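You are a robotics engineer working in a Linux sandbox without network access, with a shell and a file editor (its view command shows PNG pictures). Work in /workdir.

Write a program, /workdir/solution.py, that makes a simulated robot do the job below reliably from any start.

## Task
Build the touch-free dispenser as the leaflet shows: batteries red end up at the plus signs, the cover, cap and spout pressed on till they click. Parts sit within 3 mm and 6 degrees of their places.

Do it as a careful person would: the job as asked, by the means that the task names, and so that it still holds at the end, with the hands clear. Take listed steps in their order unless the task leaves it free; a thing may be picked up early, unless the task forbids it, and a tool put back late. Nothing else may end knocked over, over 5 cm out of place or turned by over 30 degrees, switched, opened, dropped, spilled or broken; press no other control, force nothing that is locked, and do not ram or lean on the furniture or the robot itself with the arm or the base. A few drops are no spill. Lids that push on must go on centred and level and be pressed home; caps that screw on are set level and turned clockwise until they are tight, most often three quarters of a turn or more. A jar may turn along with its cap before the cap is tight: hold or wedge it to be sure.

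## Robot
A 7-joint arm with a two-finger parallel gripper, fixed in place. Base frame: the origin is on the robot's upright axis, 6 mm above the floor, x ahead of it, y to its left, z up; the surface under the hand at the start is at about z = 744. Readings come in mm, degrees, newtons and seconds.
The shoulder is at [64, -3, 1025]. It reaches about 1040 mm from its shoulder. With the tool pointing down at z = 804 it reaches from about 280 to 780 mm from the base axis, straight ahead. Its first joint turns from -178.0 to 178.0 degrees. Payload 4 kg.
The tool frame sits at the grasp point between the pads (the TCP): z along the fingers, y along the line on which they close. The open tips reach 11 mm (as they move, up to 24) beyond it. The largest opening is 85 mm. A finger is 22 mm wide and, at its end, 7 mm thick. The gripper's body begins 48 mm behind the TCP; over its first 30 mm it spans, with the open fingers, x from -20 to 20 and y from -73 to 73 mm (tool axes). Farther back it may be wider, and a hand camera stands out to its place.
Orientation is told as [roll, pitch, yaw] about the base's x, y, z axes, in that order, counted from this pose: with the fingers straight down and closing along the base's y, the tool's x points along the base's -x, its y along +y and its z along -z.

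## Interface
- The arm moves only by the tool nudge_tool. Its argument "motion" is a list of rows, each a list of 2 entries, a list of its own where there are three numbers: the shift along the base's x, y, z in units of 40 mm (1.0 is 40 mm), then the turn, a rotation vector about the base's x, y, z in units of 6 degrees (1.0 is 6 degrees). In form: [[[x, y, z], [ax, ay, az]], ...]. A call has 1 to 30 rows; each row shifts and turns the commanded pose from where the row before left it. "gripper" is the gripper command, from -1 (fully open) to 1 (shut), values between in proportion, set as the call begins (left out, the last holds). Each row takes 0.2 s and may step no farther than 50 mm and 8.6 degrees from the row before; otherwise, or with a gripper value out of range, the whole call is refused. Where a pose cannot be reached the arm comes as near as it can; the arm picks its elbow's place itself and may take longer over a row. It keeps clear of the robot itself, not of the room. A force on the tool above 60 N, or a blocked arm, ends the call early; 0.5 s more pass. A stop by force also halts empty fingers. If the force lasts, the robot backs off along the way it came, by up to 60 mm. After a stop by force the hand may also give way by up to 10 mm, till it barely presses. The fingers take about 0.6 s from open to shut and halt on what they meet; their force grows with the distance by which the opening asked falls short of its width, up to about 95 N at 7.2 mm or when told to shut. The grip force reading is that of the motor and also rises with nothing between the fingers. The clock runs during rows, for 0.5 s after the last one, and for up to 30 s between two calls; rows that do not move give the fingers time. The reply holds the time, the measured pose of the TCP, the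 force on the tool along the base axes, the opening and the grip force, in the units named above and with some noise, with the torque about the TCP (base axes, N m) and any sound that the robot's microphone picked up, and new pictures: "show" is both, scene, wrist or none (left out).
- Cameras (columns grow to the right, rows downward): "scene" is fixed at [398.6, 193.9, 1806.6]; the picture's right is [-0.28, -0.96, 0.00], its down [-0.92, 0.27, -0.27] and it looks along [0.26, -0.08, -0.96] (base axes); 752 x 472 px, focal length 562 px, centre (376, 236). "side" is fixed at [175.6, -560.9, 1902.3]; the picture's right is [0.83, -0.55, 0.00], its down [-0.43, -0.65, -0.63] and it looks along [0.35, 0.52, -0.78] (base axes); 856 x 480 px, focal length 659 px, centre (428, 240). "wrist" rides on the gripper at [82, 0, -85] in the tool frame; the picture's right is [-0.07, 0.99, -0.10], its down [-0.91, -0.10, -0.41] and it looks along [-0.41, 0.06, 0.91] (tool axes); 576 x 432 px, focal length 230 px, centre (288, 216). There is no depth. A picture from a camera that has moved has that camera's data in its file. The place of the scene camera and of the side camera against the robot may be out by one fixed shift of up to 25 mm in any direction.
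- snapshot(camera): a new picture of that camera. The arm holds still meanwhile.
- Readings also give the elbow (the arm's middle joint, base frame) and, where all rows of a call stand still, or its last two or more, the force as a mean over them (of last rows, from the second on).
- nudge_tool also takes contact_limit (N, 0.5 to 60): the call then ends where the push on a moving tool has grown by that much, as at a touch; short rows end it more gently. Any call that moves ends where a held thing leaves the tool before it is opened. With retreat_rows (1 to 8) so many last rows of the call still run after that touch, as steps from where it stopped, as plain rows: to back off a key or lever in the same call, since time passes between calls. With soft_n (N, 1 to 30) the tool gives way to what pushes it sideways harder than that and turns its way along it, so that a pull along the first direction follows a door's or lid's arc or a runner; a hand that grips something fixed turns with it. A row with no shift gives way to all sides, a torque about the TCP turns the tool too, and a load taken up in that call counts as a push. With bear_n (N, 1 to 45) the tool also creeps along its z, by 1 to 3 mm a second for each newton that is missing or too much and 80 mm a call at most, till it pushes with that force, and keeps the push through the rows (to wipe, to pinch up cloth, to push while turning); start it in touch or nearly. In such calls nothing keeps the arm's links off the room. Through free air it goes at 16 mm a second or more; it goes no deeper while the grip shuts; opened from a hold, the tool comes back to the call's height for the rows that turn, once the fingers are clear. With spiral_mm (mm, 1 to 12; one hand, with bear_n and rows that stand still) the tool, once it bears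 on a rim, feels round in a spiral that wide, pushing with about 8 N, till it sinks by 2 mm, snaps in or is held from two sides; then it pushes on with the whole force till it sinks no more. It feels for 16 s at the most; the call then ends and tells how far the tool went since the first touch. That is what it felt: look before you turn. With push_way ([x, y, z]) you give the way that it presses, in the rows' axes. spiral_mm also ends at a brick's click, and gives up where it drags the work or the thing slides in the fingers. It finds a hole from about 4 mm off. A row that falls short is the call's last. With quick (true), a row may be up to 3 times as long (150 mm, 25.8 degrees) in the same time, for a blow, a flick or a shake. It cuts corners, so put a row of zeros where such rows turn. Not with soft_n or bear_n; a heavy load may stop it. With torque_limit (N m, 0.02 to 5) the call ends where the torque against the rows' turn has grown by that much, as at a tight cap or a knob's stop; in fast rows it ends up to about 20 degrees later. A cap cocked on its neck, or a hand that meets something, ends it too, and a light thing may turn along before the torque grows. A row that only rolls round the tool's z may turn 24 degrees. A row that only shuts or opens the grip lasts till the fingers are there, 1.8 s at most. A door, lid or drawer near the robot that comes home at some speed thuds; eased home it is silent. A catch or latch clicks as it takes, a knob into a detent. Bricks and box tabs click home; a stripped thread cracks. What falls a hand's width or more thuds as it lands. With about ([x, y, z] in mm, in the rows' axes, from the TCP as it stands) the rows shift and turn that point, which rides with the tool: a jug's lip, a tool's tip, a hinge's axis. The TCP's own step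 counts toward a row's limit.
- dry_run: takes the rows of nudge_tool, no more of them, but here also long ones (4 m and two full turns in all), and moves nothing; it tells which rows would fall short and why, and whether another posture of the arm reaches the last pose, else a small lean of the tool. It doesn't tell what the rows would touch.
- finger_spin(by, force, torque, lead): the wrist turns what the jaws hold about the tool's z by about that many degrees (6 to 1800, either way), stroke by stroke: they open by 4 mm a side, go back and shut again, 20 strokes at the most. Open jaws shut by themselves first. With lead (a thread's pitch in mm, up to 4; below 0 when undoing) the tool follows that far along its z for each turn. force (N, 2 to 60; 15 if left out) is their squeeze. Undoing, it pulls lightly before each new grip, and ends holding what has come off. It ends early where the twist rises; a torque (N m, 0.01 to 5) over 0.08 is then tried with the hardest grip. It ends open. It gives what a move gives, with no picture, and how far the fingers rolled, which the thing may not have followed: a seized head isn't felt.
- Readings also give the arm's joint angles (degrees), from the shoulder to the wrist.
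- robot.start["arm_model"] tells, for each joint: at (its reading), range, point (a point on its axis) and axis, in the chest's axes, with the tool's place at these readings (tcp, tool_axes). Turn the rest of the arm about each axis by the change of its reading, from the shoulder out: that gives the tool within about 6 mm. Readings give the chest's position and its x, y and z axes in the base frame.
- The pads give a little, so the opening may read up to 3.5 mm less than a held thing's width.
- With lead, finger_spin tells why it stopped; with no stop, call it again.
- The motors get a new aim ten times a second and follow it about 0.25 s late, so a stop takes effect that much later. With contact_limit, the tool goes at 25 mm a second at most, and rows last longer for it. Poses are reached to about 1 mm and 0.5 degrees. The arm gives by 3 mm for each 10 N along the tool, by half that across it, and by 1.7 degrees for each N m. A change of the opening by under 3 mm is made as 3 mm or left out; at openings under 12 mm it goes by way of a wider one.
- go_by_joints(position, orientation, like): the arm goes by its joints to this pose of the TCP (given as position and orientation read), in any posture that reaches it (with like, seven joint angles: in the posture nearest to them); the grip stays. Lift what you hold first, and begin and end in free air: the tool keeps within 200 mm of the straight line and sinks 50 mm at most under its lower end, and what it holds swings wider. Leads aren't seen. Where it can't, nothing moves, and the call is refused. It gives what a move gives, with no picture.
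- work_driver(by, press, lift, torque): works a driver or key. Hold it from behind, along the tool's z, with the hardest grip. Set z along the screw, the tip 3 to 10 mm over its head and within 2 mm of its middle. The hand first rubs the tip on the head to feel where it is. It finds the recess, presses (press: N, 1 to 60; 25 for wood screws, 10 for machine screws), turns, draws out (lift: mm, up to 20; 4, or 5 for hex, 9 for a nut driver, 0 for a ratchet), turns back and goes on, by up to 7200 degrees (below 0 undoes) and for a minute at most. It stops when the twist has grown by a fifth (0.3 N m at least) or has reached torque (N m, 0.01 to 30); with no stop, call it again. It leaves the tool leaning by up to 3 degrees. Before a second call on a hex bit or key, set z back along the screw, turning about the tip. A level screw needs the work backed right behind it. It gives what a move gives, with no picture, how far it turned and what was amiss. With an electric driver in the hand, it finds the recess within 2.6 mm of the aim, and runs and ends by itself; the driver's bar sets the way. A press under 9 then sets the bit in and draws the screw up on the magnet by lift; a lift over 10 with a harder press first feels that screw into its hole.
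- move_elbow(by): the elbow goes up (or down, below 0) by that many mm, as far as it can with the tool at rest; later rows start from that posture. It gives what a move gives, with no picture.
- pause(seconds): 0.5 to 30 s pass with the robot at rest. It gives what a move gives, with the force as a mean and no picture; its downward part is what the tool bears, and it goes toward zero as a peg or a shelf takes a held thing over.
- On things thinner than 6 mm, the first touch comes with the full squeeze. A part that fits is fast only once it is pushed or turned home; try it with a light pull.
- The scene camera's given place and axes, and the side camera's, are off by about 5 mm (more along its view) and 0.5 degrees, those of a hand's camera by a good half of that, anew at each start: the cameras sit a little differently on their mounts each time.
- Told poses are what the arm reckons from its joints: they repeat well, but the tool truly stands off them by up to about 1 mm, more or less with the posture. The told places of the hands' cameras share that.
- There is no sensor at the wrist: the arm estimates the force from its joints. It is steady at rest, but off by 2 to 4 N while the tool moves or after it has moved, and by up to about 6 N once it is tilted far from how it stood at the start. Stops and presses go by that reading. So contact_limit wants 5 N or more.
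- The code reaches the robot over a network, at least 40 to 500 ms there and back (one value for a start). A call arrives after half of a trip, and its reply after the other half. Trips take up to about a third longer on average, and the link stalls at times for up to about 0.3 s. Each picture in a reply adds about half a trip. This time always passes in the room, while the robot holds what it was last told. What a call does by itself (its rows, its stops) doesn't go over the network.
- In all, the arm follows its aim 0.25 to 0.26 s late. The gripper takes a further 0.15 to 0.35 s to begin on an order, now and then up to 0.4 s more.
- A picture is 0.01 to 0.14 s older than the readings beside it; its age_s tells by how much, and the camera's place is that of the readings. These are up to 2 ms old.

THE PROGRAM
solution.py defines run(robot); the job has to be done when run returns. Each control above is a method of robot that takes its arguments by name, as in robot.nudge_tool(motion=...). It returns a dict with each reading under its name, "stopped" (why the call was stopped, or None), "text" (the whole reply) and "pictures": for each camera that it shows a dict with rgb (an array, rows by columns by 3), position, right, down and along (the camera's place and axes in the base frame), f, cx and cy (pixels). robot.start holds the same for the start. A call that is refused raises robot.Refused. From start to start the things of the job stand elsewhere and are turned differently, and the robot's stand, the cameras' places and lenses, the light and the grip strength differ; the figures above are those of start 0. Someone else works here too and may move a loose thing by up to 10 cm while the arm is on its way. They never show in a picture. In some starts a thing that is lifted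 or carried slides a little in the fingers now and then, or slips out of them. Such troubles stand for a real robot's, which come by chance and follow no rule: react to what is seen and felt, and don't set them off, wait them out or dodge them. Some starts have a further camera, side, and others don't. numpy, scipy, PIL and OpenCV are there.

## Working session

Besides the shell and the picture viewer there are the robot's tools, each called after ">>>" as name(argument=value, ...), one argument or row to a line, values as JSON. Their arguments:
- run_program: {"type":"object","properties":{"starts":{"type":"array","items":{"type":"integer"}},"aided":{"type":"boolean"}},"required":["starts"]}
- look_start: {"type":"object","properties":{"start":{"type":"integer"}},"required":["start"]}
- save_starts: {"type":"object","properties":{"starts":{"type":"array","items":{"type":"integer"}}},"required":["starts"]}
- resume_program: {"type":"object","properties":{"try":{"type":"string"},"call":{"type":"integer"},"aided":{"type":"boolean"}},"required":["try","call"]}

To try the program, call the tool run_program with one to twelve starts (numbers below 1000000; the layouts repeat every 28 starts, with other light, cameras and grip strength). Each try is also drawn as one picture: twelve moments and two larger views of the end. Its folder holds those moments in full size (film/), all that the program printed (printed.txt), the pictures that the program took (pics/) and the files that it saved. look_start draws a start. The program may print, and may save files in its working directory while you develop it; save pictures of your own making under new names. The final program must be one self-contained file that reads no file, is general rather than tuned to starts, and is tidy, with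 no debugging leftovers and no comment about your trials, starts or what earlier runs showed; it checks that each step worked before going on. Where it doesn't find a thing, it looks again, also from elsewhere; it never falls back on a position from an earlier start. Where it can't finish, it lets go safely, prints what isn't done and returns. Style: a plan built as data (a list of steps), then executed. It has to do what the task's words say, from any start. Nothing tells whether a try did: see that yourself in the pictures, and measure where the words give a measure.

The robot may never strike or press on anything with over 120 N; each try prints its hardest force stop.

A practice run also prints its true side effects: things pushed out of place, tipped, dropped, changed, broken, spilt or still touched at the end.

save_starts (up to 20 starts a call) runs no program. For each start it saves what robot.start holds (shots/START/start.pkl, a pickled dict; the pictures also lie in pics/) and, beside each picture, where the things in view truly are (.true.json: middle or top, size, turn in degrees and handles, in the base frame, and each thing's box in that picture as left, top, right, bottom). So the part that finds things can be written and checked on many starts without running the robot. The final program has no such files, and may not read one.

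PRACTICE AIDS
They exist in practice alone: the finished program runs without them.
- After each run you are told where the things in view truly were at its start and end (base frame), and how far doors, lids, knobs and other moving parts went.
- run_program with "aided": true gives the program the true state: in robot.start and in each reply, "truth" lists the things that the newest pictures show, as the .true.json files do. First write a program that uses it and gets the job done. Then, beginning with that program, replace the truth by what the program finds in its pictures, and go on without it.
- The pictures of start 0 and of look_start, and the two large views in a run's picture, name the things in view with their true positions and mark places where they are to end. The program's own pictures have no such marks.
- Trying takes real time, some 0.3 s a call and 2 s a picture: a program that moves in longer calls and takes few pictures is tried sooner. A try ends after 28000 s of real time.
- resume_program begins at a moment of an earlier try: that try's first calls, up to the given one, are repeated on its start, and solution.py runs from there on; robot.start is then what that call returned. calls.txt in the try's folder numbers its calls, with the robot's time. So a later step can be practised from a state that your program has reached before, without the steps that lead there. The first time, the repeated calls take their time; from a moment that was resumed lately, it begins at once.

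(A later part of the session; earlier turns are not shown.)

```bash
cd /workdir && cat src/60_build.py
```

```text
# ------------------------------------------------------------------ building

Move = namedtuple("Move", "cost grip width pick target")


def cheapest(grips):
    """The best of the grips, as a move from its first stop to its last."""
    if not len(grips.costs):
        return Move(np.inf, None, None, None, None)
    grip, width, cost, stops = (field[grips.costs.argmin()] for field in grips)
    return Move(cost, grip, width, stops[0], stops[-1] @ inverse(grip))


def backed_off(tool, body, width, distance):
    """A hand drawn back along its fingers till their tips are so far short of a body."""
    return tool @ shift(z=moved(inverse(tool), corners_of(body))[:, 2].min() - tip_reach(width) - distance)


class Builder:
    """Carries out the steps."""

    FIRM, HARDEST = 30.0, 52.0

    def __init__(self, bench):
        self.arm, self.bench = bench.arm, bench

    def fitting(self, part, grips, body, lift=LIFT, play=PICK_PLAY, slants=(0,), without=()):
        room = Room(body, self.bench.floor, self.bench.bodies(part, *without))
        return fitting(self.arm, grips, part.kind.turns, slants, body, room, lift, play)

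    def grips_now(self, part, without=()):
        """The grips that the hand can take on a part as it is, or the one that it has."""
        bench = self.bench
        if bench.held:
            return Grips(*(np.array([field]) for field in (bench.grip, bench.width, 0.0, [self.arm.pose])))
        slants = (0, -4, 4, -8, 8, -12, 12) if part.kind.turns == 2 else (0,)
        return self.fitting(part, grips_of(part.kind, bench.scale), part.body, slants=slants, without=without)

    def stages(self, part, attitude):
        """A part put down on a free spot, or an upright spout on its peg, turned every way."""
        bench, yaws = self.bench, range(0, max(part.kind.sweep(attitude), 1), 30)
        if bench.takes_peg(part.kind.shape, attitude):
            return [Body(SPOUT, upright(*moved(bench.tray.pose, bench.peg), yaw), bench.scale) for yaw in yaws]
        spot = bench.free_spot()
        return [resting(part.kind.shape, bench.scale, spot, turn(z=yaw) @ attitude) for yaw in yaws]

    def next_move(self, part, step):
        """Which part to move next and how, and whether that takes it home.

        If no good grip serves both where a part is and at its seat, it is put down to be gripped anew.
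        If it is hemmed in, a neighbour is put aside first.
        """
        seat, lift = self.bench.seat(step), step.stroke + HOVER
        first = self.grips_now(part)
        direct = cheapest(self.fitting(part, first, seat, lift, RELEASE_PLAY))
        last = self.fitting(part, grips_of(part.kind, self.bench.scale), seat, lift, RELEASE_PLAY)
        if direct.cost < cheapest(last).cost + 5:
            return part, direct, True
        options = [(direct.cost, part, direct)]
        for stage in self.stages(part, seat.pose) if len(first.costs) else []:
            move = cheapest(self.fitting(part, first, stage))
            onward = cheapest(self.fitting(part, last, self.bench.settled(stage)))
            options.append((move.cost + onward.cost, part, move))
        other = self.in_the_way(part) if cheapest(first).cost > 8 else None
        if other:
            move = self.way_aside(other, other.body.pose)
            options.append((move.cost + cheapest(last).cost + 6, other, move))
        cost, mover, move = min(options, key=lambda option: option[0])
        if not np.isfinite(cost):
            raise Trouble(f"the {part.kind.name} cannot be gripped")
        return mover, move, move is direct

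    def in_the_way(self, part):
        """The loose neighbour that hinders gripping a part most and can itself be gripped, if any."""
        neighbours = {other for other in self.bench.loose() if other is not part and other.kind.shape is not SPOUT
                      and norm(middle_of(other.body) - middle_of(part.body)) < 160}
        alone, worst, most = cheapest(self.grips_now(part, without=neighbours)).cost, None, 0.5
        for other in neighbours if np.isfinite(alone) else ():
            hindrance = cheapest(self.grips_now(part, without=neighbours - {other})).cost - alone
            hindrance = min(hindrance, 20) - cheapest(self.grips_now(other)).cost / 10
            if hindrance > most:
                worst, most = other, hindrance
        return worst

    def way_aside(self, part, attitude):
        stages = self.stages(part, attitude)
        grips = self.grips_now(part)
        return min((cheapest(self.fitting(part, grips, stage)) for stage in stages), key=lambda move: move.cost)

    def approach(self, part, move, wary):
        """Comes down to a part in two stages, looking each time; gives the pose for gripping it."""
        arm, bench = self.arm, self.bench
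        grip = inverse(part.body.pose) @ move.pick
        near = backed_off(move.pick, part.body, move.width, 18)
        arm.set_gap(FULLY_OPEN)
        bench.go(arm.within_reach(shift(z=max(bench.ceiling() + 22 - near[2, 3], 0)) @ near, spare=5))
        far = bench.look()
        bench.sight_loose(part, [far])
        if wary and bench.check([far]):
            raise Trouble(f"something near the {part.kind.name} is not where it was")
        arm.set_gap(move.width + PICK_PLAY)
        arm.line(arm.within_reach(backed_off(part.body.pose @ grip, part.body, move.width, 18), spare=5), pace=15)
        bench.sight_loose(part, [far, bench.look()])
        return part.body.pose @ grip

    def pick(self, part, move, wary):
        """Grips a part, a thin-walled one more gently, and lifts it."""
        arm, bench = self.arm, self.bench
        tool = self.approach(part, move, wary)
        arm.line(tool, pace=5, contact_limit=arm.TOUCH)
        note(' down', (arm.pose - tool)[:3, 3], bool(arm.reply['stopped']))  #dev
        if arm.pose[2, 3] - tool[2, 3] > 2:
            part.lost = True
            raise Trouble(f"the fingers met something beside the {part.kind.name}")
        miss = (inverse(tool) @ arm.pose)[:3, 3] * (1, 0, 1)
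        arm.set_gap(move.width - 4.5)
        note(' grip', arm.gap - move.width, arm.reply['gripper_force'], arm.force)  #dev
        if arm.squeeze < (28 if part.kind.mouth else 42):
            arm.set_gap(move.width - 7.7)
            note(' grip', arm.gap - move.width, arm.reply['gripper_force'], arm.force)  #dev
        bench.held, bench.grip, bench.width = part, move.grip @ shift(*miss), move.width
        bench.feel_held()
        arm.line(shift(z=LIFT) @ arm.aim, pace=6)
        note(' lift', arm.force)  #dev
        bench.feel_held()

    def carry(self, pose):
        """Carries the held part over everything to a pose, and takes a picture there."""
        bench, grip = self.bench, self.bench.grip
        bench.go(pose @ grip)
        view = bench.look()
        if norm(rotation_between(grip, bench.grip)) > 4:
            raise Trouble(f"the {bench.held.kind.name} has swung in the fingers")
        return view

    def release(self):
        arm, bench, part = self.arm, self.bench, self.bench.held
        part.body, bench.held = bench.carried(), None
        arm.set_gap(bench.width + RELEASE_PLAY)
        arm.line(arm.within_reach(backed_off(arm.aim, part.body, bench.width, 20), spare=4))

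    def put_down(self, target):
        arm, bench, part = self.arm, self.bench, self.bench.held
        self.carry(shift(z=25) @ target)
        if bench.takes_peg(part.kind.shape, target):
            self.enter(placed(target, moved(bench.tray.pose, bench.peg)), PEG)
        else:
            arm.line(shift(z=12) @ target @ bench.grip)
            self.lower(target)
        self.release()
        part.body = bench.settled(part.body)

    def proud(self, home):
        """How far the held part is above a pose."""
        return (self.arm.pose - home @ self.bench.grip)[2, 3]

    def lower(self, home):
        """Lowers the held part till it rests on something, at a pose or before."""
        arm = self.arm
        for depth in (3.5, 9):
            if depth < 5 or self.proud(home) < -2:
                arm.sink(arm.pose[2, 3] - self.proud(home) - depth)
        self.bench.feel_held()

    def line_up(self, home, stroke):
        """Brings the held part's foot just over the mouth of its seat."""
        arm, bench = self.arm, self.bench
        corners = corners_of(bench.held.body._replace(pose=home))
        foot = moved(inverse(home), np.r_[home[:2, 3], corners[:, 2].min()])
        arm.line(shift(z=stroke + 3) @ home @ bench.grip, pace=5, still=1, contact_limit=arm.TOUCH)
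        for _ in range(4):
            point = moved(bench.carried().pose, foot)
            error = (moved(home, foot) - point) * (1, 1, 0)
            note(' align', error[:2], rotation_between(bench.carried().pose, home))  #dev
            if norm(error) < 0.3:
                break
            arm.trim(point, 0.8 * error)

    def wriggle(self, home):
        """Twists a round part to and fro under a light push. A host that has play then slips under its middle."""
        arm = self.arm
        poses = []
        for phase in np.linspace(0, np.pi, 17)[1:]:
            sway = 1.5 * np.sin(phase) * np.array([np.cos(3 * phase), np.sin(3 * phase)])
            poses.append(shift(*sway) @ about(home[:3, 3], turn(z=10 * np.sin(4 * phase))) @ arm.aim)
        arm.follow(poses, bear_n=5, push_way=[0, 0, -1])
        note(' WRIGGLE', self.proud(home), arm.reply['stopped'], arm.force, (arm.pose - home @ self.bench.grip)[:2, 3])  #dev
        self.bench.feel_held()

    def enter(self, home, stroke, tight=0, wobbly=False):
        """Lowers the held part gently as far as it should go freely, feeling round for the way if it catches."""
        arm, bench = self.arm, self.bench
        stroke, free = stroke * bench.scale, tight * bench.scale + 3
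        self.line_up(home, stroke)
        self.lower(home)
        note(' in', self.proud(home), 'of', stroke, bool(arm.reply['stopped']), arm.force, arm.clicks)  #dev
        for _ in range(2):
            if wobbly and self.proud(home) > max(free, stroke / 2):
                self.wriggle(home)
        before = np.inf
        while free < self.proud(home) < before - 2:
            before = self.proud(home)
            arm.follow([], still=2, bear_n=10, spiral_mm=3, push_way=[0, 0, -1])
            note(' SPIRAL', self.proud(home), arm.reply['stopped'], arm.force, (arm.pose - home @ self.bench.grip)[:2, 3])  #dev
            bench.feel_held()
        if self.proud(home) > max(free, stroke / 2):
            arm.line(shift(z=stroke + 8 - min(self.proud(home), stroke)) @ arm.aim, pace=5)
            raise Trouble(f"the {bench.held.kind.name} does not go in")

    def insert(self, step, target):
        """Takes the held part into its seat and lets go of it; tells whether it was felt or heard to go home."""
        arm, bench = self.arm, self.bench
        seat, clicks = inverse(bench.base.pose) @ target, arm.clicks
        view = self.carry(shift(z=step.stroke + HOVER) @ target)
        base = bench.sight_base(view)
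        if base is None:
            bench.find_base()
            raise Trouble("the base is not where it was")
        aside = bench.sight_host(step, view)
        home = base.pose @ seat if aside is None else shift(*aside) @ bench.base.pose @ seat
        self.enter(home, step.stroke, step.tight, wobbly=step.host is TANK)
        felt = abs(self.proud(home)) < 2
        if step.tight:
            force, goal = (self.HARDEST, -4) if step.clicks else (min(0.7 * arm.squeeze, self.FIRM), 0.5)
            arm.bear_down(force, lambda: arm.clicks > clicks or self.proud(home) < goal, home @ bench.grip)
            bench.feel_held()
        self.release()
        return arm.clicks > clicks if step.tight else felt

    def set_tips_on(self, part, step, body):
        """Rests the fingertips on a part, seen as this body in its seat, and tips it upright if it leans.

        The camera keeps the part's front in sight. Gives the hand's pose for when the part is home.
        """
        arm, bench, seat = self.arm, self.bench, self.bench.seat(step)
        gap = part.kind.mouth * bench.scale
        crown = (0, 0, seat.shape.height * seat.scale if seat.pose[2, 2] > 0 else 0)
        top, goal = moved(body.pose, crown), moved(seat.pose, crown)
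        lean = rotation_between(seat.pose, body.pose) * (1, 1, 0)
        lean, above = lean * (norm(lean) > 3), top + (0, 0, 20)
        tools = [about(above, turn(*lean)) @ hand_pose(above + (0, 0, tip_reach(gap)), yaw) for yaw in range(0, 360, 15)]
        tools = shift(z=-20) @ np.array([arm.within_reach(tool, above) for tool in tools])
        homes = about(goal, turn(*-lean)) @ shift(*goal - top) @ tools
        crowding = Room(seat, bench.floor, bench.bodies(part)).crowding(homes, gap + 3, 0)
        best = (arm.strain(tools) + crowding.clip(0, 50) + ramp(tools[:, :3, 0] @ seat.pose[:3, 1], 0, 0.5)).argmin()
        tool, home = tools[best], arm.within_reach(homes[best], goal, spare=5)
        arm.set_gap(gap)
        bench.go(shift(z=20) @ tool)
        if lean.any():
            arm.line(shift(z=-5) @ tool, pace=3)
            arm.line(placed(home, np.r_[home[:2, 3], arm.aim[2, 3]]), pace=1)
        else:
            arm.sink(tool[2, 3] - 4)
        note(' PRESS', arm.pose[2, 3] - home[2, 3], top - goal, lean)  #dev
        return home

    def press(self, part, step, body):
        """Presses a part into its seat with the fingertips; tells whether it was felt or heard to go home.

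        The spout may swivel under them, so it is watched.
        """
        def done():
            if arm.clicks > clicks or arm.pose[2, 3] < home[2, 3] - 5:
                return True
            return body.shape is SPOUT and bench.turned(bench.in_seat(part, step, [arm.picture()]).body, step) > 4

        arm, bench, clicks = self.arm, self.bench, self.arm.clicks
        home = self.set_tips_on(part, step, body)
        arm.bear_down(self.HARDEST if step.tight else self.FIRM, done, home)
        level = abs(arm.pose[2, 3] - home[2, 3]) < 2
        arm.line(shift(z=20) @ arm.aim)
        return arm.clicks > clicks if step.clicks else level

    def confirm(self, part, step, felt):
        """Makes sure that a part is home, pressing on it if need be.

        A catch counts only once it is heard. It holds the part as it stands, so a turned one is not pressed.
        """
        bench = self.bench
        body = bench.sight_seated(part, step, felt)
        home = felt if step.tight else bench.is_home(body, step)
        if not home and (felt if body is None else not step.clicks or bench.turned(body, step) < 3):
            felt = self.press(part, step, body or bench.seat(step))
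            body = bench.sight_seated(part, step, felt)
            home = felt or not step.clicks and bench.is_home(body, step)
        if not home:
            part.body, part.lost = body or part.body, body is None
            jammed = body and step.tight and not step.clicks
            raise (Impasse if jammed else Trouble)(f"the {part.kind.name} is not in its place")
        if step.clicks and not bench.is_home(body, step):
            print(f"{step.name}: it has clicked, but does not look square in its place")
        part.step = step

    def choose(self, step):
        """The loose part that suits a step best."""
        seat = self.bench.seat(step)
        loose = [part for part in self.bench.loose() if part.kind is step.kind]
        if not loose:
            raise Trouble(f"no {step.kind.name} is to be found")
        return max(loose, key=lambda part: part.body.pose[:3, 2] @ seat.pose[:3, 2])

    def attempt(self, step):
        """Moves one part once; tells whether the step is done."""
        arm, bench = self.arm, self.bench
        astray = any(part.lost for part in bench.parts) and not bench.held
        if astray:
            arm.travel(arm.within_reach(placed(arm.aim, np.r_[arm.aim[:2, 3], bench.ceiling() + 30])), 0)
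            arm.set_gap(FULLY_OPEN)
            bench.search([step.kind])
        part, move, home = self.next_move(bench.held or self.choose(step), step)
        note('==', step.name, part.kind.name, move.cost, home, 'lean', angle_between(move.pick[:3, 2], (0, 0, -1)), 'w', move.width, 't', self.arm.reply['t'])  #dev
        if not bench.held:
            self.pick(part, move, wary=not astray)
        if not home:
            self.put_down(move.target)
            return False
        self.confirm(part, step, felt=self.insert(step, move.target))
        return True

    def let_go(self):
        """Puts down whatever is held, as it hangs."""
        bench = self.bench
        if bench.held:
            move = self.way_aside(bench.held, bench.carried().pose)
            self.put_down(move.target)
        return True

    def withdraw(self):
        """Takes the hand up and back, clear of everything."""
        arm, bench = self.arm, self.bench
        point = np.r_[(arm.shoulder + 400 * arm.facing)[:2], bench.floor + 340]
        return arm.travel(hand_pose(point, arm.easy_yaw(point)), bench.floor + 260)


def persist(robot, name, action, tries):
    """Repeats an action till it gives a result; None if it never does."""
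    for _ in range(tries):
        try:
            result = action()
        except (Trouble, robot.Refused) as trouble:
            print(f"{name}: {trouble}")
            note('TROUBLE', trouble)  #dev
            if isinstance(trouble, Impasse):
                break
            continue
        if result:
            return result
    return None


def run(robot):
    bench = Bench(Arm(robot))
    builder = Builder(bench)
    plus_signs = persist(robot, "survey", bench.survey, 3)
    plan = plan_for(plus_signs or [True] * len(WELLS))
    while plus_signs and plan and persist(robot, plan[0].name, lambda: builder.attempt(plan[0]), 9):
        plan.pop(0)
    persist(robot, "letting go", builder.let_go, 3)
    persist(robot, "withdrawing", builder.withdraw, 2)
    print("Not done: " + ", ".join(step.name for step in plan) if plan else "The dispenser is built.")
```

```bash
cd /workdir && cat src/50_bench.py
```

```text
# ------------------------------------------------ what is known of the bench

class Trouble(Exception):
    """Something did not go as it should."""


class Impasse(Trouble):
    """Trouble that another try would make worse."""


class Part:
    """A part with its last seen body and, once it is fitted, its step."""

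    def __init__(self, kind, body):
        self.kind, self.body, self.lost, self.step = kind, body, True, None


def overlaps(body, others):
    return any(other.shape.distance(moved(inverse(other.pose), middle_of(body)) / other.scale) < 3 for other in others)


class Bench:
    """Finds the base, the tray and the parts, and keeps track of them, in the hand too."""

    SURE, DOUBTFUL, FAINT = 0.66, 0.5, 0.33

    def __init__(self, arm):
        self.arm, self.floor, self.parts = arm, ROUGH_FLOOR, []
        self.base = self.tray = self.peg = self.held = self.grip = self.width = None

    @property
    def scale(self):
        return self.base.scale

    def seat(self, step):
        """The body of a step's part when it is home."""
        return Body(step.kind.shape, self.base.pose @ placed(step.seat, step.seat[:3, 3] * self.scale), self.scale)

    def carried(self):
        return self.held.body._replace(pose=self.arm.pose @ inverse(self.grip))

    def loose(self):
        return [part for part in self.parts if not (part.step or part.lost or part is self.held)]

    def bodies(self, *but):
        """The base, the tray, its rim, and the parts that rest in known places."""
        return ([self.base, self.tray, self.tray._replace(shape=TRAY_RIM)]
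                + [self.seat(part.step) for part in self.parts if part.step and part not in but]
                + [part.body for part in self.loose() if part not in but])

    def takes_peg(self, shape, attitude):
        """Whether a part in this attitude is put down on the tray's peg."""
        return shape is SPOUT and attitude[2, 2] > 0.9 and self.peg is not None

    def settled(self, body):
        """A part that has been put down, once it is let go: on its peg, the spout sags towards its arm."""
        if self.takes_peg(body.shape, body.pose):
            return body._replace(pose=body.pose @ about((0, 0, PEG / 2), turn(x=SAG)))
        return body

    def ceiling(self):
        """A height that is clear of everything."""
        return max(self.floor + 105, *(corners_of(body)[:, 2].max() for body in self.bodies())) + 20

    def hang(self, tool):
        """How far below the TCP the fingers and what they hold reach."""
        if not self.held:
            return 30.0
        return max(30.0, tool[2, 3] - corners_of(self.held.body._replace(pose=tool @ inverse(self.grip)))[:, 2].min())

    def feel_held(self):
        """Makes sure that the held part, if any, still keeps the fingers apart."""
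        part = self.held
        if part:
            part.body = self.carried()
            if self.arm.gap < self.width - 3.3:
                part.lost, self.held = True, None
                raise Trouble(f"the {part.kind.name} is not in the fingers")

    def go(self, tool):
        """Takes the hand, and what it holds, over everything to a pose."""
        arrived = self.arm.travel(tool, self.ceiling() + max(self.hang(tool), self.hang(self.arm.pose)))
        self.feel_held()
        if not arrived:
            raise Trouble("the arm was stopped on its way")

    def look(self):
        """A wrist picture; it also tells how the held part, if any, sits in the fingers."""
        view = self.arm.look()
        self.feel_held()
        if self.held:
            found, body = find_held(self.carried(), self.arm.pose, self.arm.gap, view)
            old = self.carried(); ch = (body.pose - old.pose)[:3, 3]; note(' held' if norm(ch) < 1.5 else ' SLID', found, ch, rotation_between(old.pose, body.pose), truth_error(self.held.kind, body), self.arm.gap); keep(view, body)  #dev
            if found > self.FAINT:
                self.grip = inverse(body.pose) @ self.arm.pose
            view.riders.append(self.carried())
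        return view

    def look_at(self, point, distance, twist=0.0, tilt=0.0, slant=12.0):
        """Takes a picture of a point, seen at a slant to the fingers, which stay clear of everything."""
        arm = self.arm
        tool = hand_pose(point, arm.easy_yaw(point) + twist)
        tool = about(point, turn(*np.cross(arm.outward(point), (0, 0, tilt)))) @ tool
        for further in range(0, 200, 10):
            pose = arm.within_reach(tool @ shift(*-arm.camera - (distance + further) * turn(y=-slant)[:3, 2]), point)
            if pose[2, 3] > self.ceiling() + self.hang(pose) - 10:
                break
        self.go(pose)
        return self.look()

    def look_round(self, point):
        """Pictures of a place on the bench from three sides."""
        point = np.r_[point[:2], self.floor + 30]
        return [self.look_at(point, distance, twist) for distance, twist in ((250, -70), (310, 0), (250, 70))]

    def wide_views(self):
        """Pictures of the whole bench: those at hand first, then new ones from other places."""
        arm = self.arm
        yield from arm.fixed_views()
        for bearing in (0, 35, -35):
            point = arm.shoulder + moved(turn(z=bearing), arm.facing) * 480
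            arm.travel(hand_pose(np.r_[point[:2], self.floor + 380], arm.easy_yaw(point)), self.floor + 300)
            yield arm.look()
            yield from arm.fixed_views()

    def rough_place(self, shape, scales):
        """A large thing's rough place, from the fixed cameras or else from the hand's."""
        for view in self.wide_views():
            middle = view.on_level(view.centre, self.floor)
            best = find([Body(shape, upright(*middle), scale) for scale in scales], [view], 480, 360,
                        (10, 10, 0.1, 0.1, 0.1, 5, 0.03), cell=3.0, number=3)[0]
            if best.merit > self.SURE:
                return best.body
        raise Trouble("the base or the tray is nowhere to be seen")

    def survey(self):
        """Finds everything, and tells which battery wells bear a plus sign."""
        self.base = self.rough_place(BASE, (0.95, 1.0, 1.05))
        self.tray = self.rough_place(TRAY, (self.scale,))
        self.parts = [Part(kind, self.tray) for kind in KINDS.values()
                      for _ in range(len(WELLS) if kind.shape is BATTERY else 1)]
        self.arm.unwind(self.floor + 340)
        views = self.measure_base()
        patch = np.array(list(itertools.product(range(-5, 6), range(-3, 4), [0])))
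        signs = [moved(self.base.pose, (patch + (x, SIGN_Y, DECK)) * self.scale) for x in WELLS]
        reds = [np.median([likeness(view.colours(view.pixels(sign)), "red").mean() for view in views]) for sign in signs]
        note('signs', reds)  #dev
        self.search(KINDS.values())
        return [red > 0.14 for red in reds]

    def measure_base(self):
        """Measures the base, the kit's size, the bench's height and the camera's seat; gives the pictures."""
        views = [self.look_at(middle_of(self.base), 310)]
        self.base = find([self.base._replace(scale=self.scale * factor) for factor in (0.96, 1, 1.04)], views, 150, 90,
                         (10, 10, 0.1, 0.1, 0.1, 5, 0.04), cell=1.5, number=2)[0].body
        deck = moved(self.base.pose, (0, -10, DECK))
        views += [self.look_at(deck, 200, twist, tilt) for twist, tilt in ((-90, 0), (0, 32), (90, 0), (0, -10))]
        base, mount = fit_mount([find([self.base], [view], 30, 4, (6, 6, 10, 0.1, 0.1, 2), number=2)[0].body
                                 for view in views], views)
        for view in views:
            view.mount = mount
        note('calib', mount[:3, 3], base.pose[:3, 3], base.scale, [support(base, [view]) for view in views], true_floor())  #dev
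        if min(support(base, [view]) for view in views) < self.SURE:
            raise Trouble("the base could not be measured")
        self.arm.mount, self.floor = mount, base.pose[2, 3]
        self.base = self.levelled(base)
        return views

    def levelled(self, body):
        return body._replace(pose=upright(*body.pose[:2, 3], self.floor, heading(body.pose[:, 0])))

    def sight_base(self, view):
        """The base as one close picture shows it, or None if it is not where it was."""
        base = fit_pose(self.base, [view], (2, 2, 0.7, 0.15, 0.15, 1), self.bodies()[1:])
        if support(base, [view], self.bodies()[1:]) < 0.7: note('LOW base', support(base, [view], self.bodies()[1:]))  #dev
        if support(base, [view], self.bodies()[1:]) < 0.58:
            return None
        self.base = self.levelled(base)
        return base

    def sight_host(self, step, view):
        """How far the fitted part that a step's part goes onto stands aside in the play of its own seat."""
        for part in self.parts:
            if part.kind.shape is step.host:
                seat, others = self.seat(part.step), self.bodies(part)
                body = fit_pose(seat, [view], (0.7, 0.7, 0.3, 0.2, 0.2, 1), others, (3, 2, 1.5))
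                top = (0, 0, seat.shape.height)
                note(' host', support(body, [view], others), moved(body.pose, top) - moved(seat.pose, top))  #dev
                if support(body, [view], others) > self.DOUBTFUL:
                    return (moved(body.pose, top) - moved(seat.pose, top))[:2]
        return None

    def find_base(self):
        """Finds the base again, from one side after another."""
        last = self.base
        for distance, twist in ((310, 0), (330, -70), (330, 70), (430, 0)):
            view = self.look_at(middle_of(last), distance, twist)
            for sighting in find([last], [view], 170, 360, (10, 10, 0.1, 0.1, 0.1, 5), cell=2.0, number=3):
                self.base = self.levelled(sighting.body)
                if self.sight_base(view):
                    return
            self.base = last
        raise Trouble("the base is nowhere to be seen")

    def search(self, wanted):
        """Finds the tray again and the lost parts that stand on it; the wanted kinds wherever they have got to."""
        views = self.look_round(middle_of(self.tray))
        guess = self.levelled(self.tray)._replace(scale=self.scale)
        rough = find([guess], views, 130, 360, (10, 10, 0.1, 0.1, 0.1, 5), cell=2.0, number=4)[0].body
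        self.tray = max((fit_pose(adjusted(rough, (x, y, 0, 0, 0, yaw)), views, (3, 3, 0.1, 0.1, 0.1, 2))
                         for x, y, yaw in itertools.product((0, -4, 4), (0, -4, 4), (0, 180))),
                        key=lambda tray: support(tray, views))
        self.check(views)
        for number, part in itertools.product((8, 30), self.parts):
            if part.lost:
                self.seek(part, views, middle_of(self.tray), 170, [TRAY_FLOOR], part.kind.stances, number)
        for part in self.parts:
            for place in (part.body, self.base, self.tray):
                if part.lost and part.kind in wanted:
                    self.seek(part, self.look_round(middle_of(place)), middle_of(place), 230,
                              [0, TRAY_FLOOR, DECK], part.kind.stances + part.kind.falls, 8)

    def seek(self, part, views, point, radius, levels, attitudes, number):
        """Seeks a part round a point, resting on one of the levels in one of the attitudes."""
        others, sightings = self.bodies(part), []
        for level, attitude in itertools.product(levels, attitudes):
            sweep = part.kind.sweep(attitude)
            guess = resting(part.kind.shape, self.scale, np.r_[point[:2], self.floor + level * self.scale], attitude)
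            sightings += find([guess], views, radius, sweep, (4, 4, 1, 2, 2, 8 if sweep else 0.01), others, number=number)
        solid = [other for other in others if not (other.shape is TRAY and part.kind.shape is BATTERY)]
        sightings = [sighting for sighting in sightings if not overlaps(sighting.body, solid)]
        best = max(sightings, key=lambda sighting: sighting.merit, default=Sighting(0, None))
        note('seek', part.kind.name, best.merit, truth_error(part.kind, best.body))  #dev
        if best.merit > self.SURE:
            self.record(part, best.body)

    def record(self, part, body):
        """Notes where a part rests. An upright spout also tells where on the tray its peg is."""
        part.body, part.lost = body, False
        if body.shape is SPOUT and body.pose[2, 2] > 0.98 and body.pose[2, 3] < self.floor + 10:
            self.peg = moved(inverse(self.tray.pose), moved(body.pose, (0, 0, PEG / 2)) - (0, 0, PEG / 2))

    def check(self, views):
        """Marks as lost each loose part that should show well in the pictures but does not; tells if any."""
        loose = self.loose()
        for part in loose:
            others, corners = self.bodies(part), corners_of(part.body)
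            good = [view for view in views
                    if view.shows(corners, others).mean() > 0.7 and norm(corners - view.eye).min() > 110]
            if good:
                body = fit_pose(part.body, good, (1, 1, 0.5, 0.5, 0.5, 1), others, (2.5, 1.5))
                part.lost = merit(body, good, others) < self.FAINT
                if merit(body, good, others) < 0.45: note('LOW', part.kind.name, merit(body, good, others), truth_error(part.kind, part.body)); keep(good[-1], body)  #dev
        return any(part.lost for part in loose)

    def sight_loose(self, part, views):
        """Measures a loose part anew. It is lost if the last picture should show it but does not."""
        others, slack = self.bodies(part), 2 / len(views)
        spread = (slack, slack, 0.4 * len(views) - 0.2, 0.3, 0.3, 3 if part.kind.sweep(part.body.pose) else 0.01)
        body, view = fit_pose(part.body, views, spread, others, (2 + 1.5 * slack, 3, 2, 1.5)), views[-1]
        edges = moved(body.pose, view.trace(body).points * body.scale)
        hidden = view.shows(edges, others).sum() <= len(edges) / 2
        note(' look', merit(body, [view], others), middle_of(body) - middle_of(part.body), truth_error(part.kind, body), 'HIDDEN' * int(hidden))  #dev
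        if merit(body, [view], others) > self.DOUBTFUL:
            self.record(part, body)
        elif not hidden:
            part.lost = True
            raise Trouble(f"the {part.kind.name} is not where it was")

    def in_seat(self, part, step, views, felt=False):
        """A sighting of a part in its seat. Less evidence will do for its being home if it was felt to go home."""
        found, body = find_seated(self.seat(step), step.stroke, views, self.bodies(part), 0.08 + 0.2 * felt)
        seat = self.seat(step); keep(views[-1], body); note(' seated', found, (body.pose - seat.pose)[:3, 3], rotation_between(seat.pose, body.pose), truth_error(part.kind, seat), felt)  #dev
        return Sighting(found + 0.2 * felt, body)

    def sight_seated(self, part, step, felt):
        """A part as it shows in its seat, seen from three more sides unless all is well; None if it does not show."""
        found, body = self.in_seat(part, step, [self.look()], felt)
        if found > self.SURE and self.is_home(body, step):
            return body
        seat = self.seat(step)
        top = np.r_[seat.pose[:2, 3], corners_of(seat)[:, 2].max()]
        views = [self.look_at(top, 190, twist, slant=25) for twist in (-80, 0, 80)]
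        found, body = self.in_seat(part, step, views, felt)
        return body if found > self.SURE - 0.1 else None

    def turned(self, body, step):
        """By how many degrees a body is turned in its seat."""
        return abs(rotation_between(self.seat(step).pose, body.pose)[2]) if step.kind.turns < ROUND else 0.0

    def is_home(self, body, step):
        seat = self.seat(step)
        return (body is not None and norm((body.pose - seat.pose)[:3, 3]) < 2.2 and self.turned(body, step) < 5.5
                and angle_between(body.pose[:3, 2], seat.pose[:3, 2]) < 4)

    def free_spot(self):
        """The roomiest place on the bare bench near the tray and in easy reach."""
        arm, cell, count = self.arm, 2.0, 301
        between = (middle_of(self.base) + middle_of(self.tray)) / 2
        centre = np.r_[(between - 120 * arm.outward(between))[:2], self.floor]
        points = level_grid(centre, cell, count)
        apart = np.min([body.shape.distance(moved(inverse(body.pose), points) / body.scale)
                        for body in self.bodies()], 0)
        bare = np.zeros((count, count), bool)
        for twist in (-50, 50):
            bare |= bare_surface(self.look_at(centre, 340, twist), points, (apart > 20) & (apart < 70))
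        room = cv2.distanceTransform(np.pad(bare & (apart > 0), 1).astype(np.uint8), cv2.DIST_L2, 3)[1:-1, 1:-1] * cell
        ease = np.minimum(room, 100) - apart / 10 - np.abs(norm((points - arm.shoulder)[..., :2]) - 480) / 10
        best = np.unravel_index(ease.argmax(), ease.shape)
        note('spot', points[best], room[best], apart[best])  #dev
        if room[best] < 55:
            raise Trouble("there is no room to put anything down")
        return points[best]
```

```bash
cd /workdir && cat src/10_geometry.py src/20_shapes.py src/25_things.py
```

```text
"""Builds the touch-free dispenser in the order of its leaflet.

The parts are found by fitting their known shapes to the edges in the wrist
camera's pictures. Lengths are in mm, angles in degrees, forces in N; a pose is
a 4 x 4 matrix in the robot's base frame unless its name says otherwise.
"""
import functools
import itertools
from collections import namedtuple
from dataclasses import dataclass

import cv2
import numpy as np
from scipy.spatial.transform import Rotation


# ------------------------------------------------------------------ geometry

def shift(x=0.0, y=0.0, z=0.0):
    pose = np.eye(4)
    pose[:3, 3] = x, y, z
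    return pose


def turn(x=0.0, y=0.0, z=0.0):
    """The pose of a rotation vector."""
    pose = np.eye(4)
    pose[:3, :3] = cv2.Rodrigues(np.radians([float(x), float(y), float(z)]))[0]
    return pose


def upright(x, y, z, yaw=0.0):
    return shift(x, y, z) @ turn(z=yaw)


def inverse(pose):
    back = np.eye(4)
    back[:3, :3] = pose[:3, :3].T
    back[:3, 3] = -pose[:3, :3].T @ pose[:3, 3]
    return back


def moved(pose, points):
    return np.asarray(points, float) @ pose[:3, :3].T + pose[:3, 3]


def placed(pose, point):
    """The same attitude at another point."""
    return shift(*(np.asarray(point) - pose[:3, 3])) @ pose


def about(point, rotation):
    """A rotation about a point."""
    return shift(*point) @ rotation @ shift(*-np.asarray(point))


def rotation_between(start, end):
    return Rotation.from_matrix(end[:3, :3] @ start[:3, :3].T).as_rotvec(degrees=True)


def norm(vector):
    return np.linalg.norm(vector, axis=-1)


def dot(one, other):
    return (np.asarray(one) * other).sum(-1)


def unit(vector):
    return vector / np.maximum(norm(vector), 1e-9)[..., None]


def ramp(value, low, high):
    return np.clip((value - low) / (high - low), 0, 1)


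def wrap(angle, period=360.0):
    return (angle + period / 2) % period - period / 2


def heading(vector):
    return np.degrees(np.arctan2(vector[..., 1], vector[..., 0]))


def angle_between(one, other):
    return np.degrees(np.arccos(np.clip(dot(one, other), -1, 1)))


def outline(width, depth, radius):
    """The corners of a rounded rectangle, counter-clockwise."""
    steps = 8 if min(width, depth) <= 2 * radius + 1e-6 else 4
    corners = []
    for quarter, signs in enumerate([(1, 1), (-1, 1), (-1, -1), (1, -1)]):
        angles = (quarter + np.linspace(0, 1, steps + 1)) * np.pi / 2
        centre = np.maximum([width / 2 - radius, depth / 2 - radius], 1e-3) * signs
        corners.append(centre + max(radius, 1e-2) * np.c_[np.cos(angles), np.sin(angles)])
    return np.vstack(corners)


def edge_samples(starts, ends, one_face, other_face):
    """Rows of point, direction, the two faces' normals and length along the given edges."""
    lengths = norm(ends - starts)
    counts = np.ceil(lengths / 2.5 - 0.04).astype(int)
    edge = np.repeat(np.arange(len(counts)), counts)
    along = np.concatenate([(np.arange(count) + 0.5) / max(count, 1) for count in counts])
    points = starts[edge] + along[:, None] * (ends - starts)[edge]
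    return np.c_[points, unit(ends - starts)[edge], one_face[edge], other_face[edge],
                 lengths[edge] / counts[edge]]


def mark(width, depth, radius, z, x=0.0, y=0.0):
    """The edge samples of an opening or a label in a top face."""
    ring = outline(width, depth, radius) + (x, y)
    ring = np.c_[ring, np.full(len(ring), z)]
    up = np.tile([0.0, 0.0, 1.0], (len(ring), 1))
    return edge_samples(ring, np.roll(ring, -1, 0), up, 0 * up)


class Solid:
    """A box with rounded corners, or a cylinder, whose two rims may be rounded too."""

    def __init__(self, width, depth, radius, low, high, x=0.0, y=0.0, top=0.0, foot=0.0, paint=None):
        arc = np.radians([0, 30, 60, 90])
        rings = [(foot - foot * np.sin(a), low + foot - foot * np.cos(a)) for a in (arc if foot else [0])]
        rings += [(top - top * np.cos(a), high - top + top * np.sin(a)) for a in (arc if top else [0])]
        here = np.array([np.insert(outline(width - 2 * inset, depth - 2 * inset, radius - inset) + (x, y), 2, z, 1)
                         for inset, z in rings])
        onward = np.roll(here, -1, 1)
        sides = unit(np.cross(unit(onward - here)[1:] + unit(onward - here)[:-1], here[1:] - here[:-1]))
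        up = np.tile([0.0, 0.0, 1.0], (1, here.shape[1], 1))
        faces = np.concatenate([-up, sides, up])
        edges = [(here, onward, faces[:-1], faces[1:]), (here[:-1], here[1:], sides, np.roll(sides, 1, 1))]
        if 0 < top < 2.5:
            edges.append((here[-3:-1].mean(0), onward[-3:-1].mean(0), sides[-4], 0 * up))
        self.edges = np.vstack([edge_samples(*(part.reshape(-1, 3) for part in kind)) for kind in edges])
        self.normals = np.unique(faces.reshape(-1, 3).round(3), axis=0)
        self.offsets = (here.reshape(-1, 3) @ self.normals.T).max(0)
        self.centre = np.array([x, y, (low + high) / 2])
        self.half = np.array([width, depth, high - low]) / 2
        self.radius, self.paint, self.corners = radius, paint, here.reshape(-1, 3)
        rim = mark(width, depth, radius, 0)[::2]
        walls = [rim[:, :3] + self.half * (0, 0, level) for level in np.linspace(-0.8, 0.8, 7)]
        ends = [rim[:, :3] * size + self.half * (0, 0, side) for side in (1, -1) for size in (0.35, 0.7)]
        self.skin = self.centre + np.vstack(walls + ends)
        self.skin_normals = np.vstack([np.cross(rim[:, 3:6], (0, 0, 1))] * len(walls)
                                      + [np.sign(end * (0, 0, 1)) for end in ends])

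    def distance(self, points):
        """How far the points lie outside; negative inside."""
        over = np.abs(points - self.centre) - self.half
        flat = over[..., :2] + self.radius
        side = norm(np.maximum(flat, 0)) + np.minimum(flat.max(-1), 0) - self.radius
        both = np.stack([side, over[..., 2]], -1)
        return norm(np.maximum(both, 0)) + np.minimum(both.max(-1), 0)

    def hides(self, points, eye, margin):
        """Which of the points it hides from the eye, when grown by the margin."""
        rays = eye - points
        near = norm(np.cross(unit(rays), self.centre - eye)) < norm(self.half) + abs(margin)
        room = self.offsets + margin - points[near] @ self.normals.T
        rate = rays[near] @ self.normals.T + 1e-9
        enter = np.where(rate < 0, room / rate, 0).max(1, initial=0)
        leave = np.where(rate > 0, room / rate, 1).min(1, initial=1)
        near[near] = enter < leave
        return near


def rod(diameter, low, high, **more):
    return Solid(diameter, diameter, diameter / 2, low, high, **more)


def ring(diameter, z, x=0.0, y=0.0):
    return mark(diameter, diameter, diameter / 2, z, x, y)


class Shape:
    """A thing made of solids, with marks on their tops."""

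    def __init__(self, solids, marks=()):
        self.solids = solids
        features = [solid.edges for solid in solids] + list(marks)
        self.edges = np.vstack([np.insert(edges, 13, number, 1) for number, edges in enumerate(features)])
        self.corners = np.vstack([solid.corners for solid in solids])
        self.middle, self.height = (self.corners.min(0) + self.corners.max(0)) / 2, self.corners[:, 2].max()

    def distance(self, points):
        return np.min([solid.distance(points) for solid in self.solids], 0)

    def hides(self, points, eye, margin):
        return np.any([solid.hides(points, eye, margin) for solid in self.solids], 0)

    def edges_seen_from(self, eye):
        """The samples of its silhouette, sharp edges and marks that an eye sees."""
        rays = eye - self.edges[:, :3]
        one, other = self.edges[:, 6:9], self.edges[:, 9:12]
        sees_one, sees_other = (rays * one).sum(1) > 0, (rays * other).sum(1) > 0
        sharp = (one * other).sum(1) < 0.5
        edges = self.edges[(sees_one != sees_other) | (sharp & sees_one)]
        return edges[~self.hides(edges[:, :3] + 0.3 * unit(edges[:, 6:9] + edges[:, 9:12]), eye, 0.0)]


# ------------------------------------------------------------------ the hand

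FULLY_OPEN = 85.0
DOWN = turn(y=180)


def tip_reach(gap):
    """How far the fingertips stand beyond the TCP; they swing forward as they shut."""
    return np.sqrt(57.5 ** 2 - (gap / 2 - 5.5) ** 2) - 33.1


@functools.cache
def gripper_shape(gap):
    """The gripper in the tool's frame, at a whole number of mm."""
    tip, half = tip_reach(gap), gap / 2
    swing = turn(x=41.2 - np.degrees(np.arcsin((half - 4.9) / 57.1)))
    outer_link = np.linspace((half + 25.2, tip - 51), moved(swing, (0, 31.5, -4.1))[1:] + (30.6, -83), 5)
    inner_link = np.linspace((half + 7.6, tip - 46), (12.7, -77), 6)
    finger = [(22, half, half + 7, tip - 38, tip), (16, half + 7, half + 13, tip - 44, tip - 10),
              (27, half + 8, half + 28, tip - 58, tip - 44.5)]
    finger += [(27, y - 14, y + 7, z - 8, z + 4) for y, z in outer_link]
    finger += [(37, y - 6.5, y + 6.5, z - 8, z + 6.5) for y, z in inner_link]
    palm = Solid(40, 80, 15, -105, -48, top=14)
    return Shape([Solid(width, outer - inner, 0.5, low, high, y=side * (inner + outer) / 2)
                  for width, inner, outer, low, high in finger for side in (1, -1)] + [palm])


WRIST = Shape([rod(78, -150, -103), rod(92, -300, -150), Solid(36, 32, 2, -122, -90, x=88),
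               Solid(28, 32, 2, -126, -86, x=-45), Solid(50, 100, 10, -175, -145, x=55)])


# ---------------------------------------------------------------- the things

# Nominal sizes; the whole kit is larger or smaller by one factor, which is measured.
# The base's y runs from its drip tray to its batteries.
ROUGH_FLOOR = 748.0
DECK, PLINTH, TRAY_FLOOR, PEG, SAG = 58.0, 14.4, 4.0, 13.0, 5.5
WELLS, WELL_Y, SIGN_Y = (-27.0, -9.0, 9.0, 27.0), 53.1, 39.1
TANK_Y, PUMP_Y, GRILLE_Y = 5.1, -44.9, -103.9

BASE = Shape(
    [Solid(90.3, 140.3, 11, PLINTH, DECK), Solid(91.5, 210.7, 11.6, 0, PLINTH, y=-34.4, paint="dark")],
    [ring(15, DECK, x, WELL_Y) for x in WELLS] + [mark(13.1, 8.9, 0, DECK, x, SIGN_Y) for x in WELLS]
    + [mark(57.2, 51.1, 0, DECK, y=TANK_Y), mark(33.1, 29.1, 0, DECK, y=PUMP_Y),
       mark(57.3, 53.2, 0, PLINTH, y=GRILLE_Y)])
TRAY = Shape([Solid(230, 250, 12, 0, TRAY_FLOOR), Solid(132, 30, 4.5, TRAY_FLOOR, 26, x=-29, y=-85)],
             [mark(230.3, 250.4, 12, 11.5), np.vstack([ring(14.8, 26, x, -85) for x in (-80, -46, -12, 22)])])
TRAY_RIM = Shape([Solid(230, 4, 0, 0, 12, y=y) for y in (-123, 123)]
                 + [Solid(4, 250, 0, 0, 12, x=x) for x in (-113, 113)])
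BATTERY = Shape([rod(13.8, 0, 0.2), rod(13.8, 0.2, 37.1, paint="green"), rod(13.8, 37.1, 49.2, paint="red"),
                 rod(5.3, 49.2, 50.7)])
COVER = Shape([Solid(79.8, 22.9, 4.3, 0, 14.4, top=2.4, paint="dark")])
PUMP = Shape([Solid(31.7, 27.8, 2.6, 0, 59.9, top=2.3, foot=2.3, paint="orange"),
              Solid(5.6, 4.6, 0.3, 0, 58.6, y=-15.6), rod(10, 59.9, 73.1, top=0.8)])
GRILLE = Shape([Solid(56, 52, 4.5, 0, 16.7)], [mark(4.1, 35.8, 0, 16.7, x) for x in (-18, -9, 0, 9, 18)])
TANK = Shape([Solid(56, 50, 7.5, 0, 83), Solid(56, 49.8, 7, 83, 85.5, top=0.8, paint="blue"), rod(36.3, 85.5, 99.1)],
             [ring(30.2, 99.1)])
STRAINER = Shape([rod(28.6, 0, 30, foot=3.5), rod(35.4, 30, 31.5), rod(28.8, 31.5, 39.8, paint="pale")],
                 [ring(23.4, 39.8)])
CAP = Shape([rod(42.3, 0, 27, top=1.0, paint="blue")])
SPOUT = Shape([rod(22, 0, 70, top=1.5), Solid(17.8, 63.8, 3, 57.7, 69.3, y=-35.9, top=3, foot=3)])

# A kind of part looks alike in so many turns about its z. Each of its holds is a solid that the pads
# may squeeze, with the yaw at which they then close along y. Its stances are the attitudes in which
# it stands on the tray, its falls those in which it may lie. Fingertips that press it must span its mouth.
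UPRIGHT, UPSIDE_DOWN = np.eye(4), turn(x=180)
ON_BACK, ON_LEFT, ON_RIGHT = turn(x=-90), turn(y=-90), turn(y=90)
ROUND = 24


@dataclass(frozen=True, eq=False)
class Kind:
    name: str
    shape: Shape
    turns: int
    holds: list
    falls: tuple
    stances: tuple = (UPRIGHT,)
    mouth: float = 0.0

    def sweep(self, attitude):
        """Through how many degrees of yaw it looks different, in an attitude."""
        if abs(attitude[2, 2]) < 0.9:
            return 360
        return 0 if self.turns == ROUND else 360 // self.turns


KINDS = {kind.name: kind for kind in [
    Kind("tank", TANK, 2,
         [(TANK.solids[0], 0), (TANK.solids[0], 90)] + [(TANK.solids[2], yaw) for yaw in range(0, 180, 30)],
         (ON_BACK, ON_LEFT), mouth=28.0),
    Kind("spout", SPOUT, 1, [(SPOUT.solids[0], 90), (SPOUT.solids[0], 0), (SPOUT.solids[1], 90)],
         (ON_LEFT, ON_RIGHT, turn(x=45.5))),
    Kind("pump", PUMP, 1, [(PUMP.solids[0], 90)], (ON_BACK, ON_LEFT, ON_RIGHT)),
    Kind("cap", CAP, ROUND, [(CAP.solids[0], 0)], (ON_BACK,)),
    Kind("strainer", STRAINER, ROUND, [(STRAINER.solids[2], 0), (STRAINER.solids[0], 0)],
         (turn(x=-83), UPSIDE_DOWN), mouth=21.0),
    Kind("grille", GRILLE, 2, [(GRILLE.solids[0], 0), (GRILLE.solids[0], 90)], (ON_BACK, ON_LEFT)),
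    Kind("cover", COVER, 2, [(COVER.solids[0], 0), (COVER.solids[0], 90)], (ON_BACK,)),
    Kind("battery", BATTERY, ROUND, [(rod(13.9, 0.5, 49), 0)], (ON_BACK,), (UPRIGHT, UPSIDE_DOWN))]}

# A step takes a part to its seat, a pose in the base's frame. Over the last `stroke` mm the part is
# guided by its host, the shape that it goes into or onto; the last `tight` mm take a firm push.
Step = namedtuple("Step", "name kind seat host stroke tight clicks", defaults=(0, False))


def plan_for(plus_signs):
    """The leaflet's steps, given which battery wells bear a plus sign."""
    red_down = about(BATTERY.middle, UPSIDE_DOWN)
    return [
        *(Step(f"battery {number}", KINDS["battery"], shift(x, WELL_Y, 18) @ (UPRIGHT if plus else red_down), BASE, 40)
          for number, (x, plus) in enumerate(zip(WELLS, plus_signs), 1)),
        Step("cover", KINDS["cover"], shift(0, WELL_Y, DECK), BASE, 11, tight=2, clicks=True),
        Step("pump", KINDS["pump"], shift(0, PUMP_Y, 22), BASE, 36, tight=29.5),
        Step("grille", KINDS["grille"], shift(0, GRILLE_Y, 7), BASE, 7.5),
        Step("tank", KINDS["tank"], shift(0, TANK_Y, 34), BASE, 24),
        Step("strainer", KINDS["strainer"], shift(0, TANK_Y, 102.8), TANK, 30),
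        Step("cap", KINDS["cap"], shift(0, TANK_Y, 119.5), TANK, 16, tight=2, clicks=True),
        Step("spout", KINDS["spout"], shift(0, PUMP_Y, 82), PUMP, 13, tight=2, clicks=True)]
```

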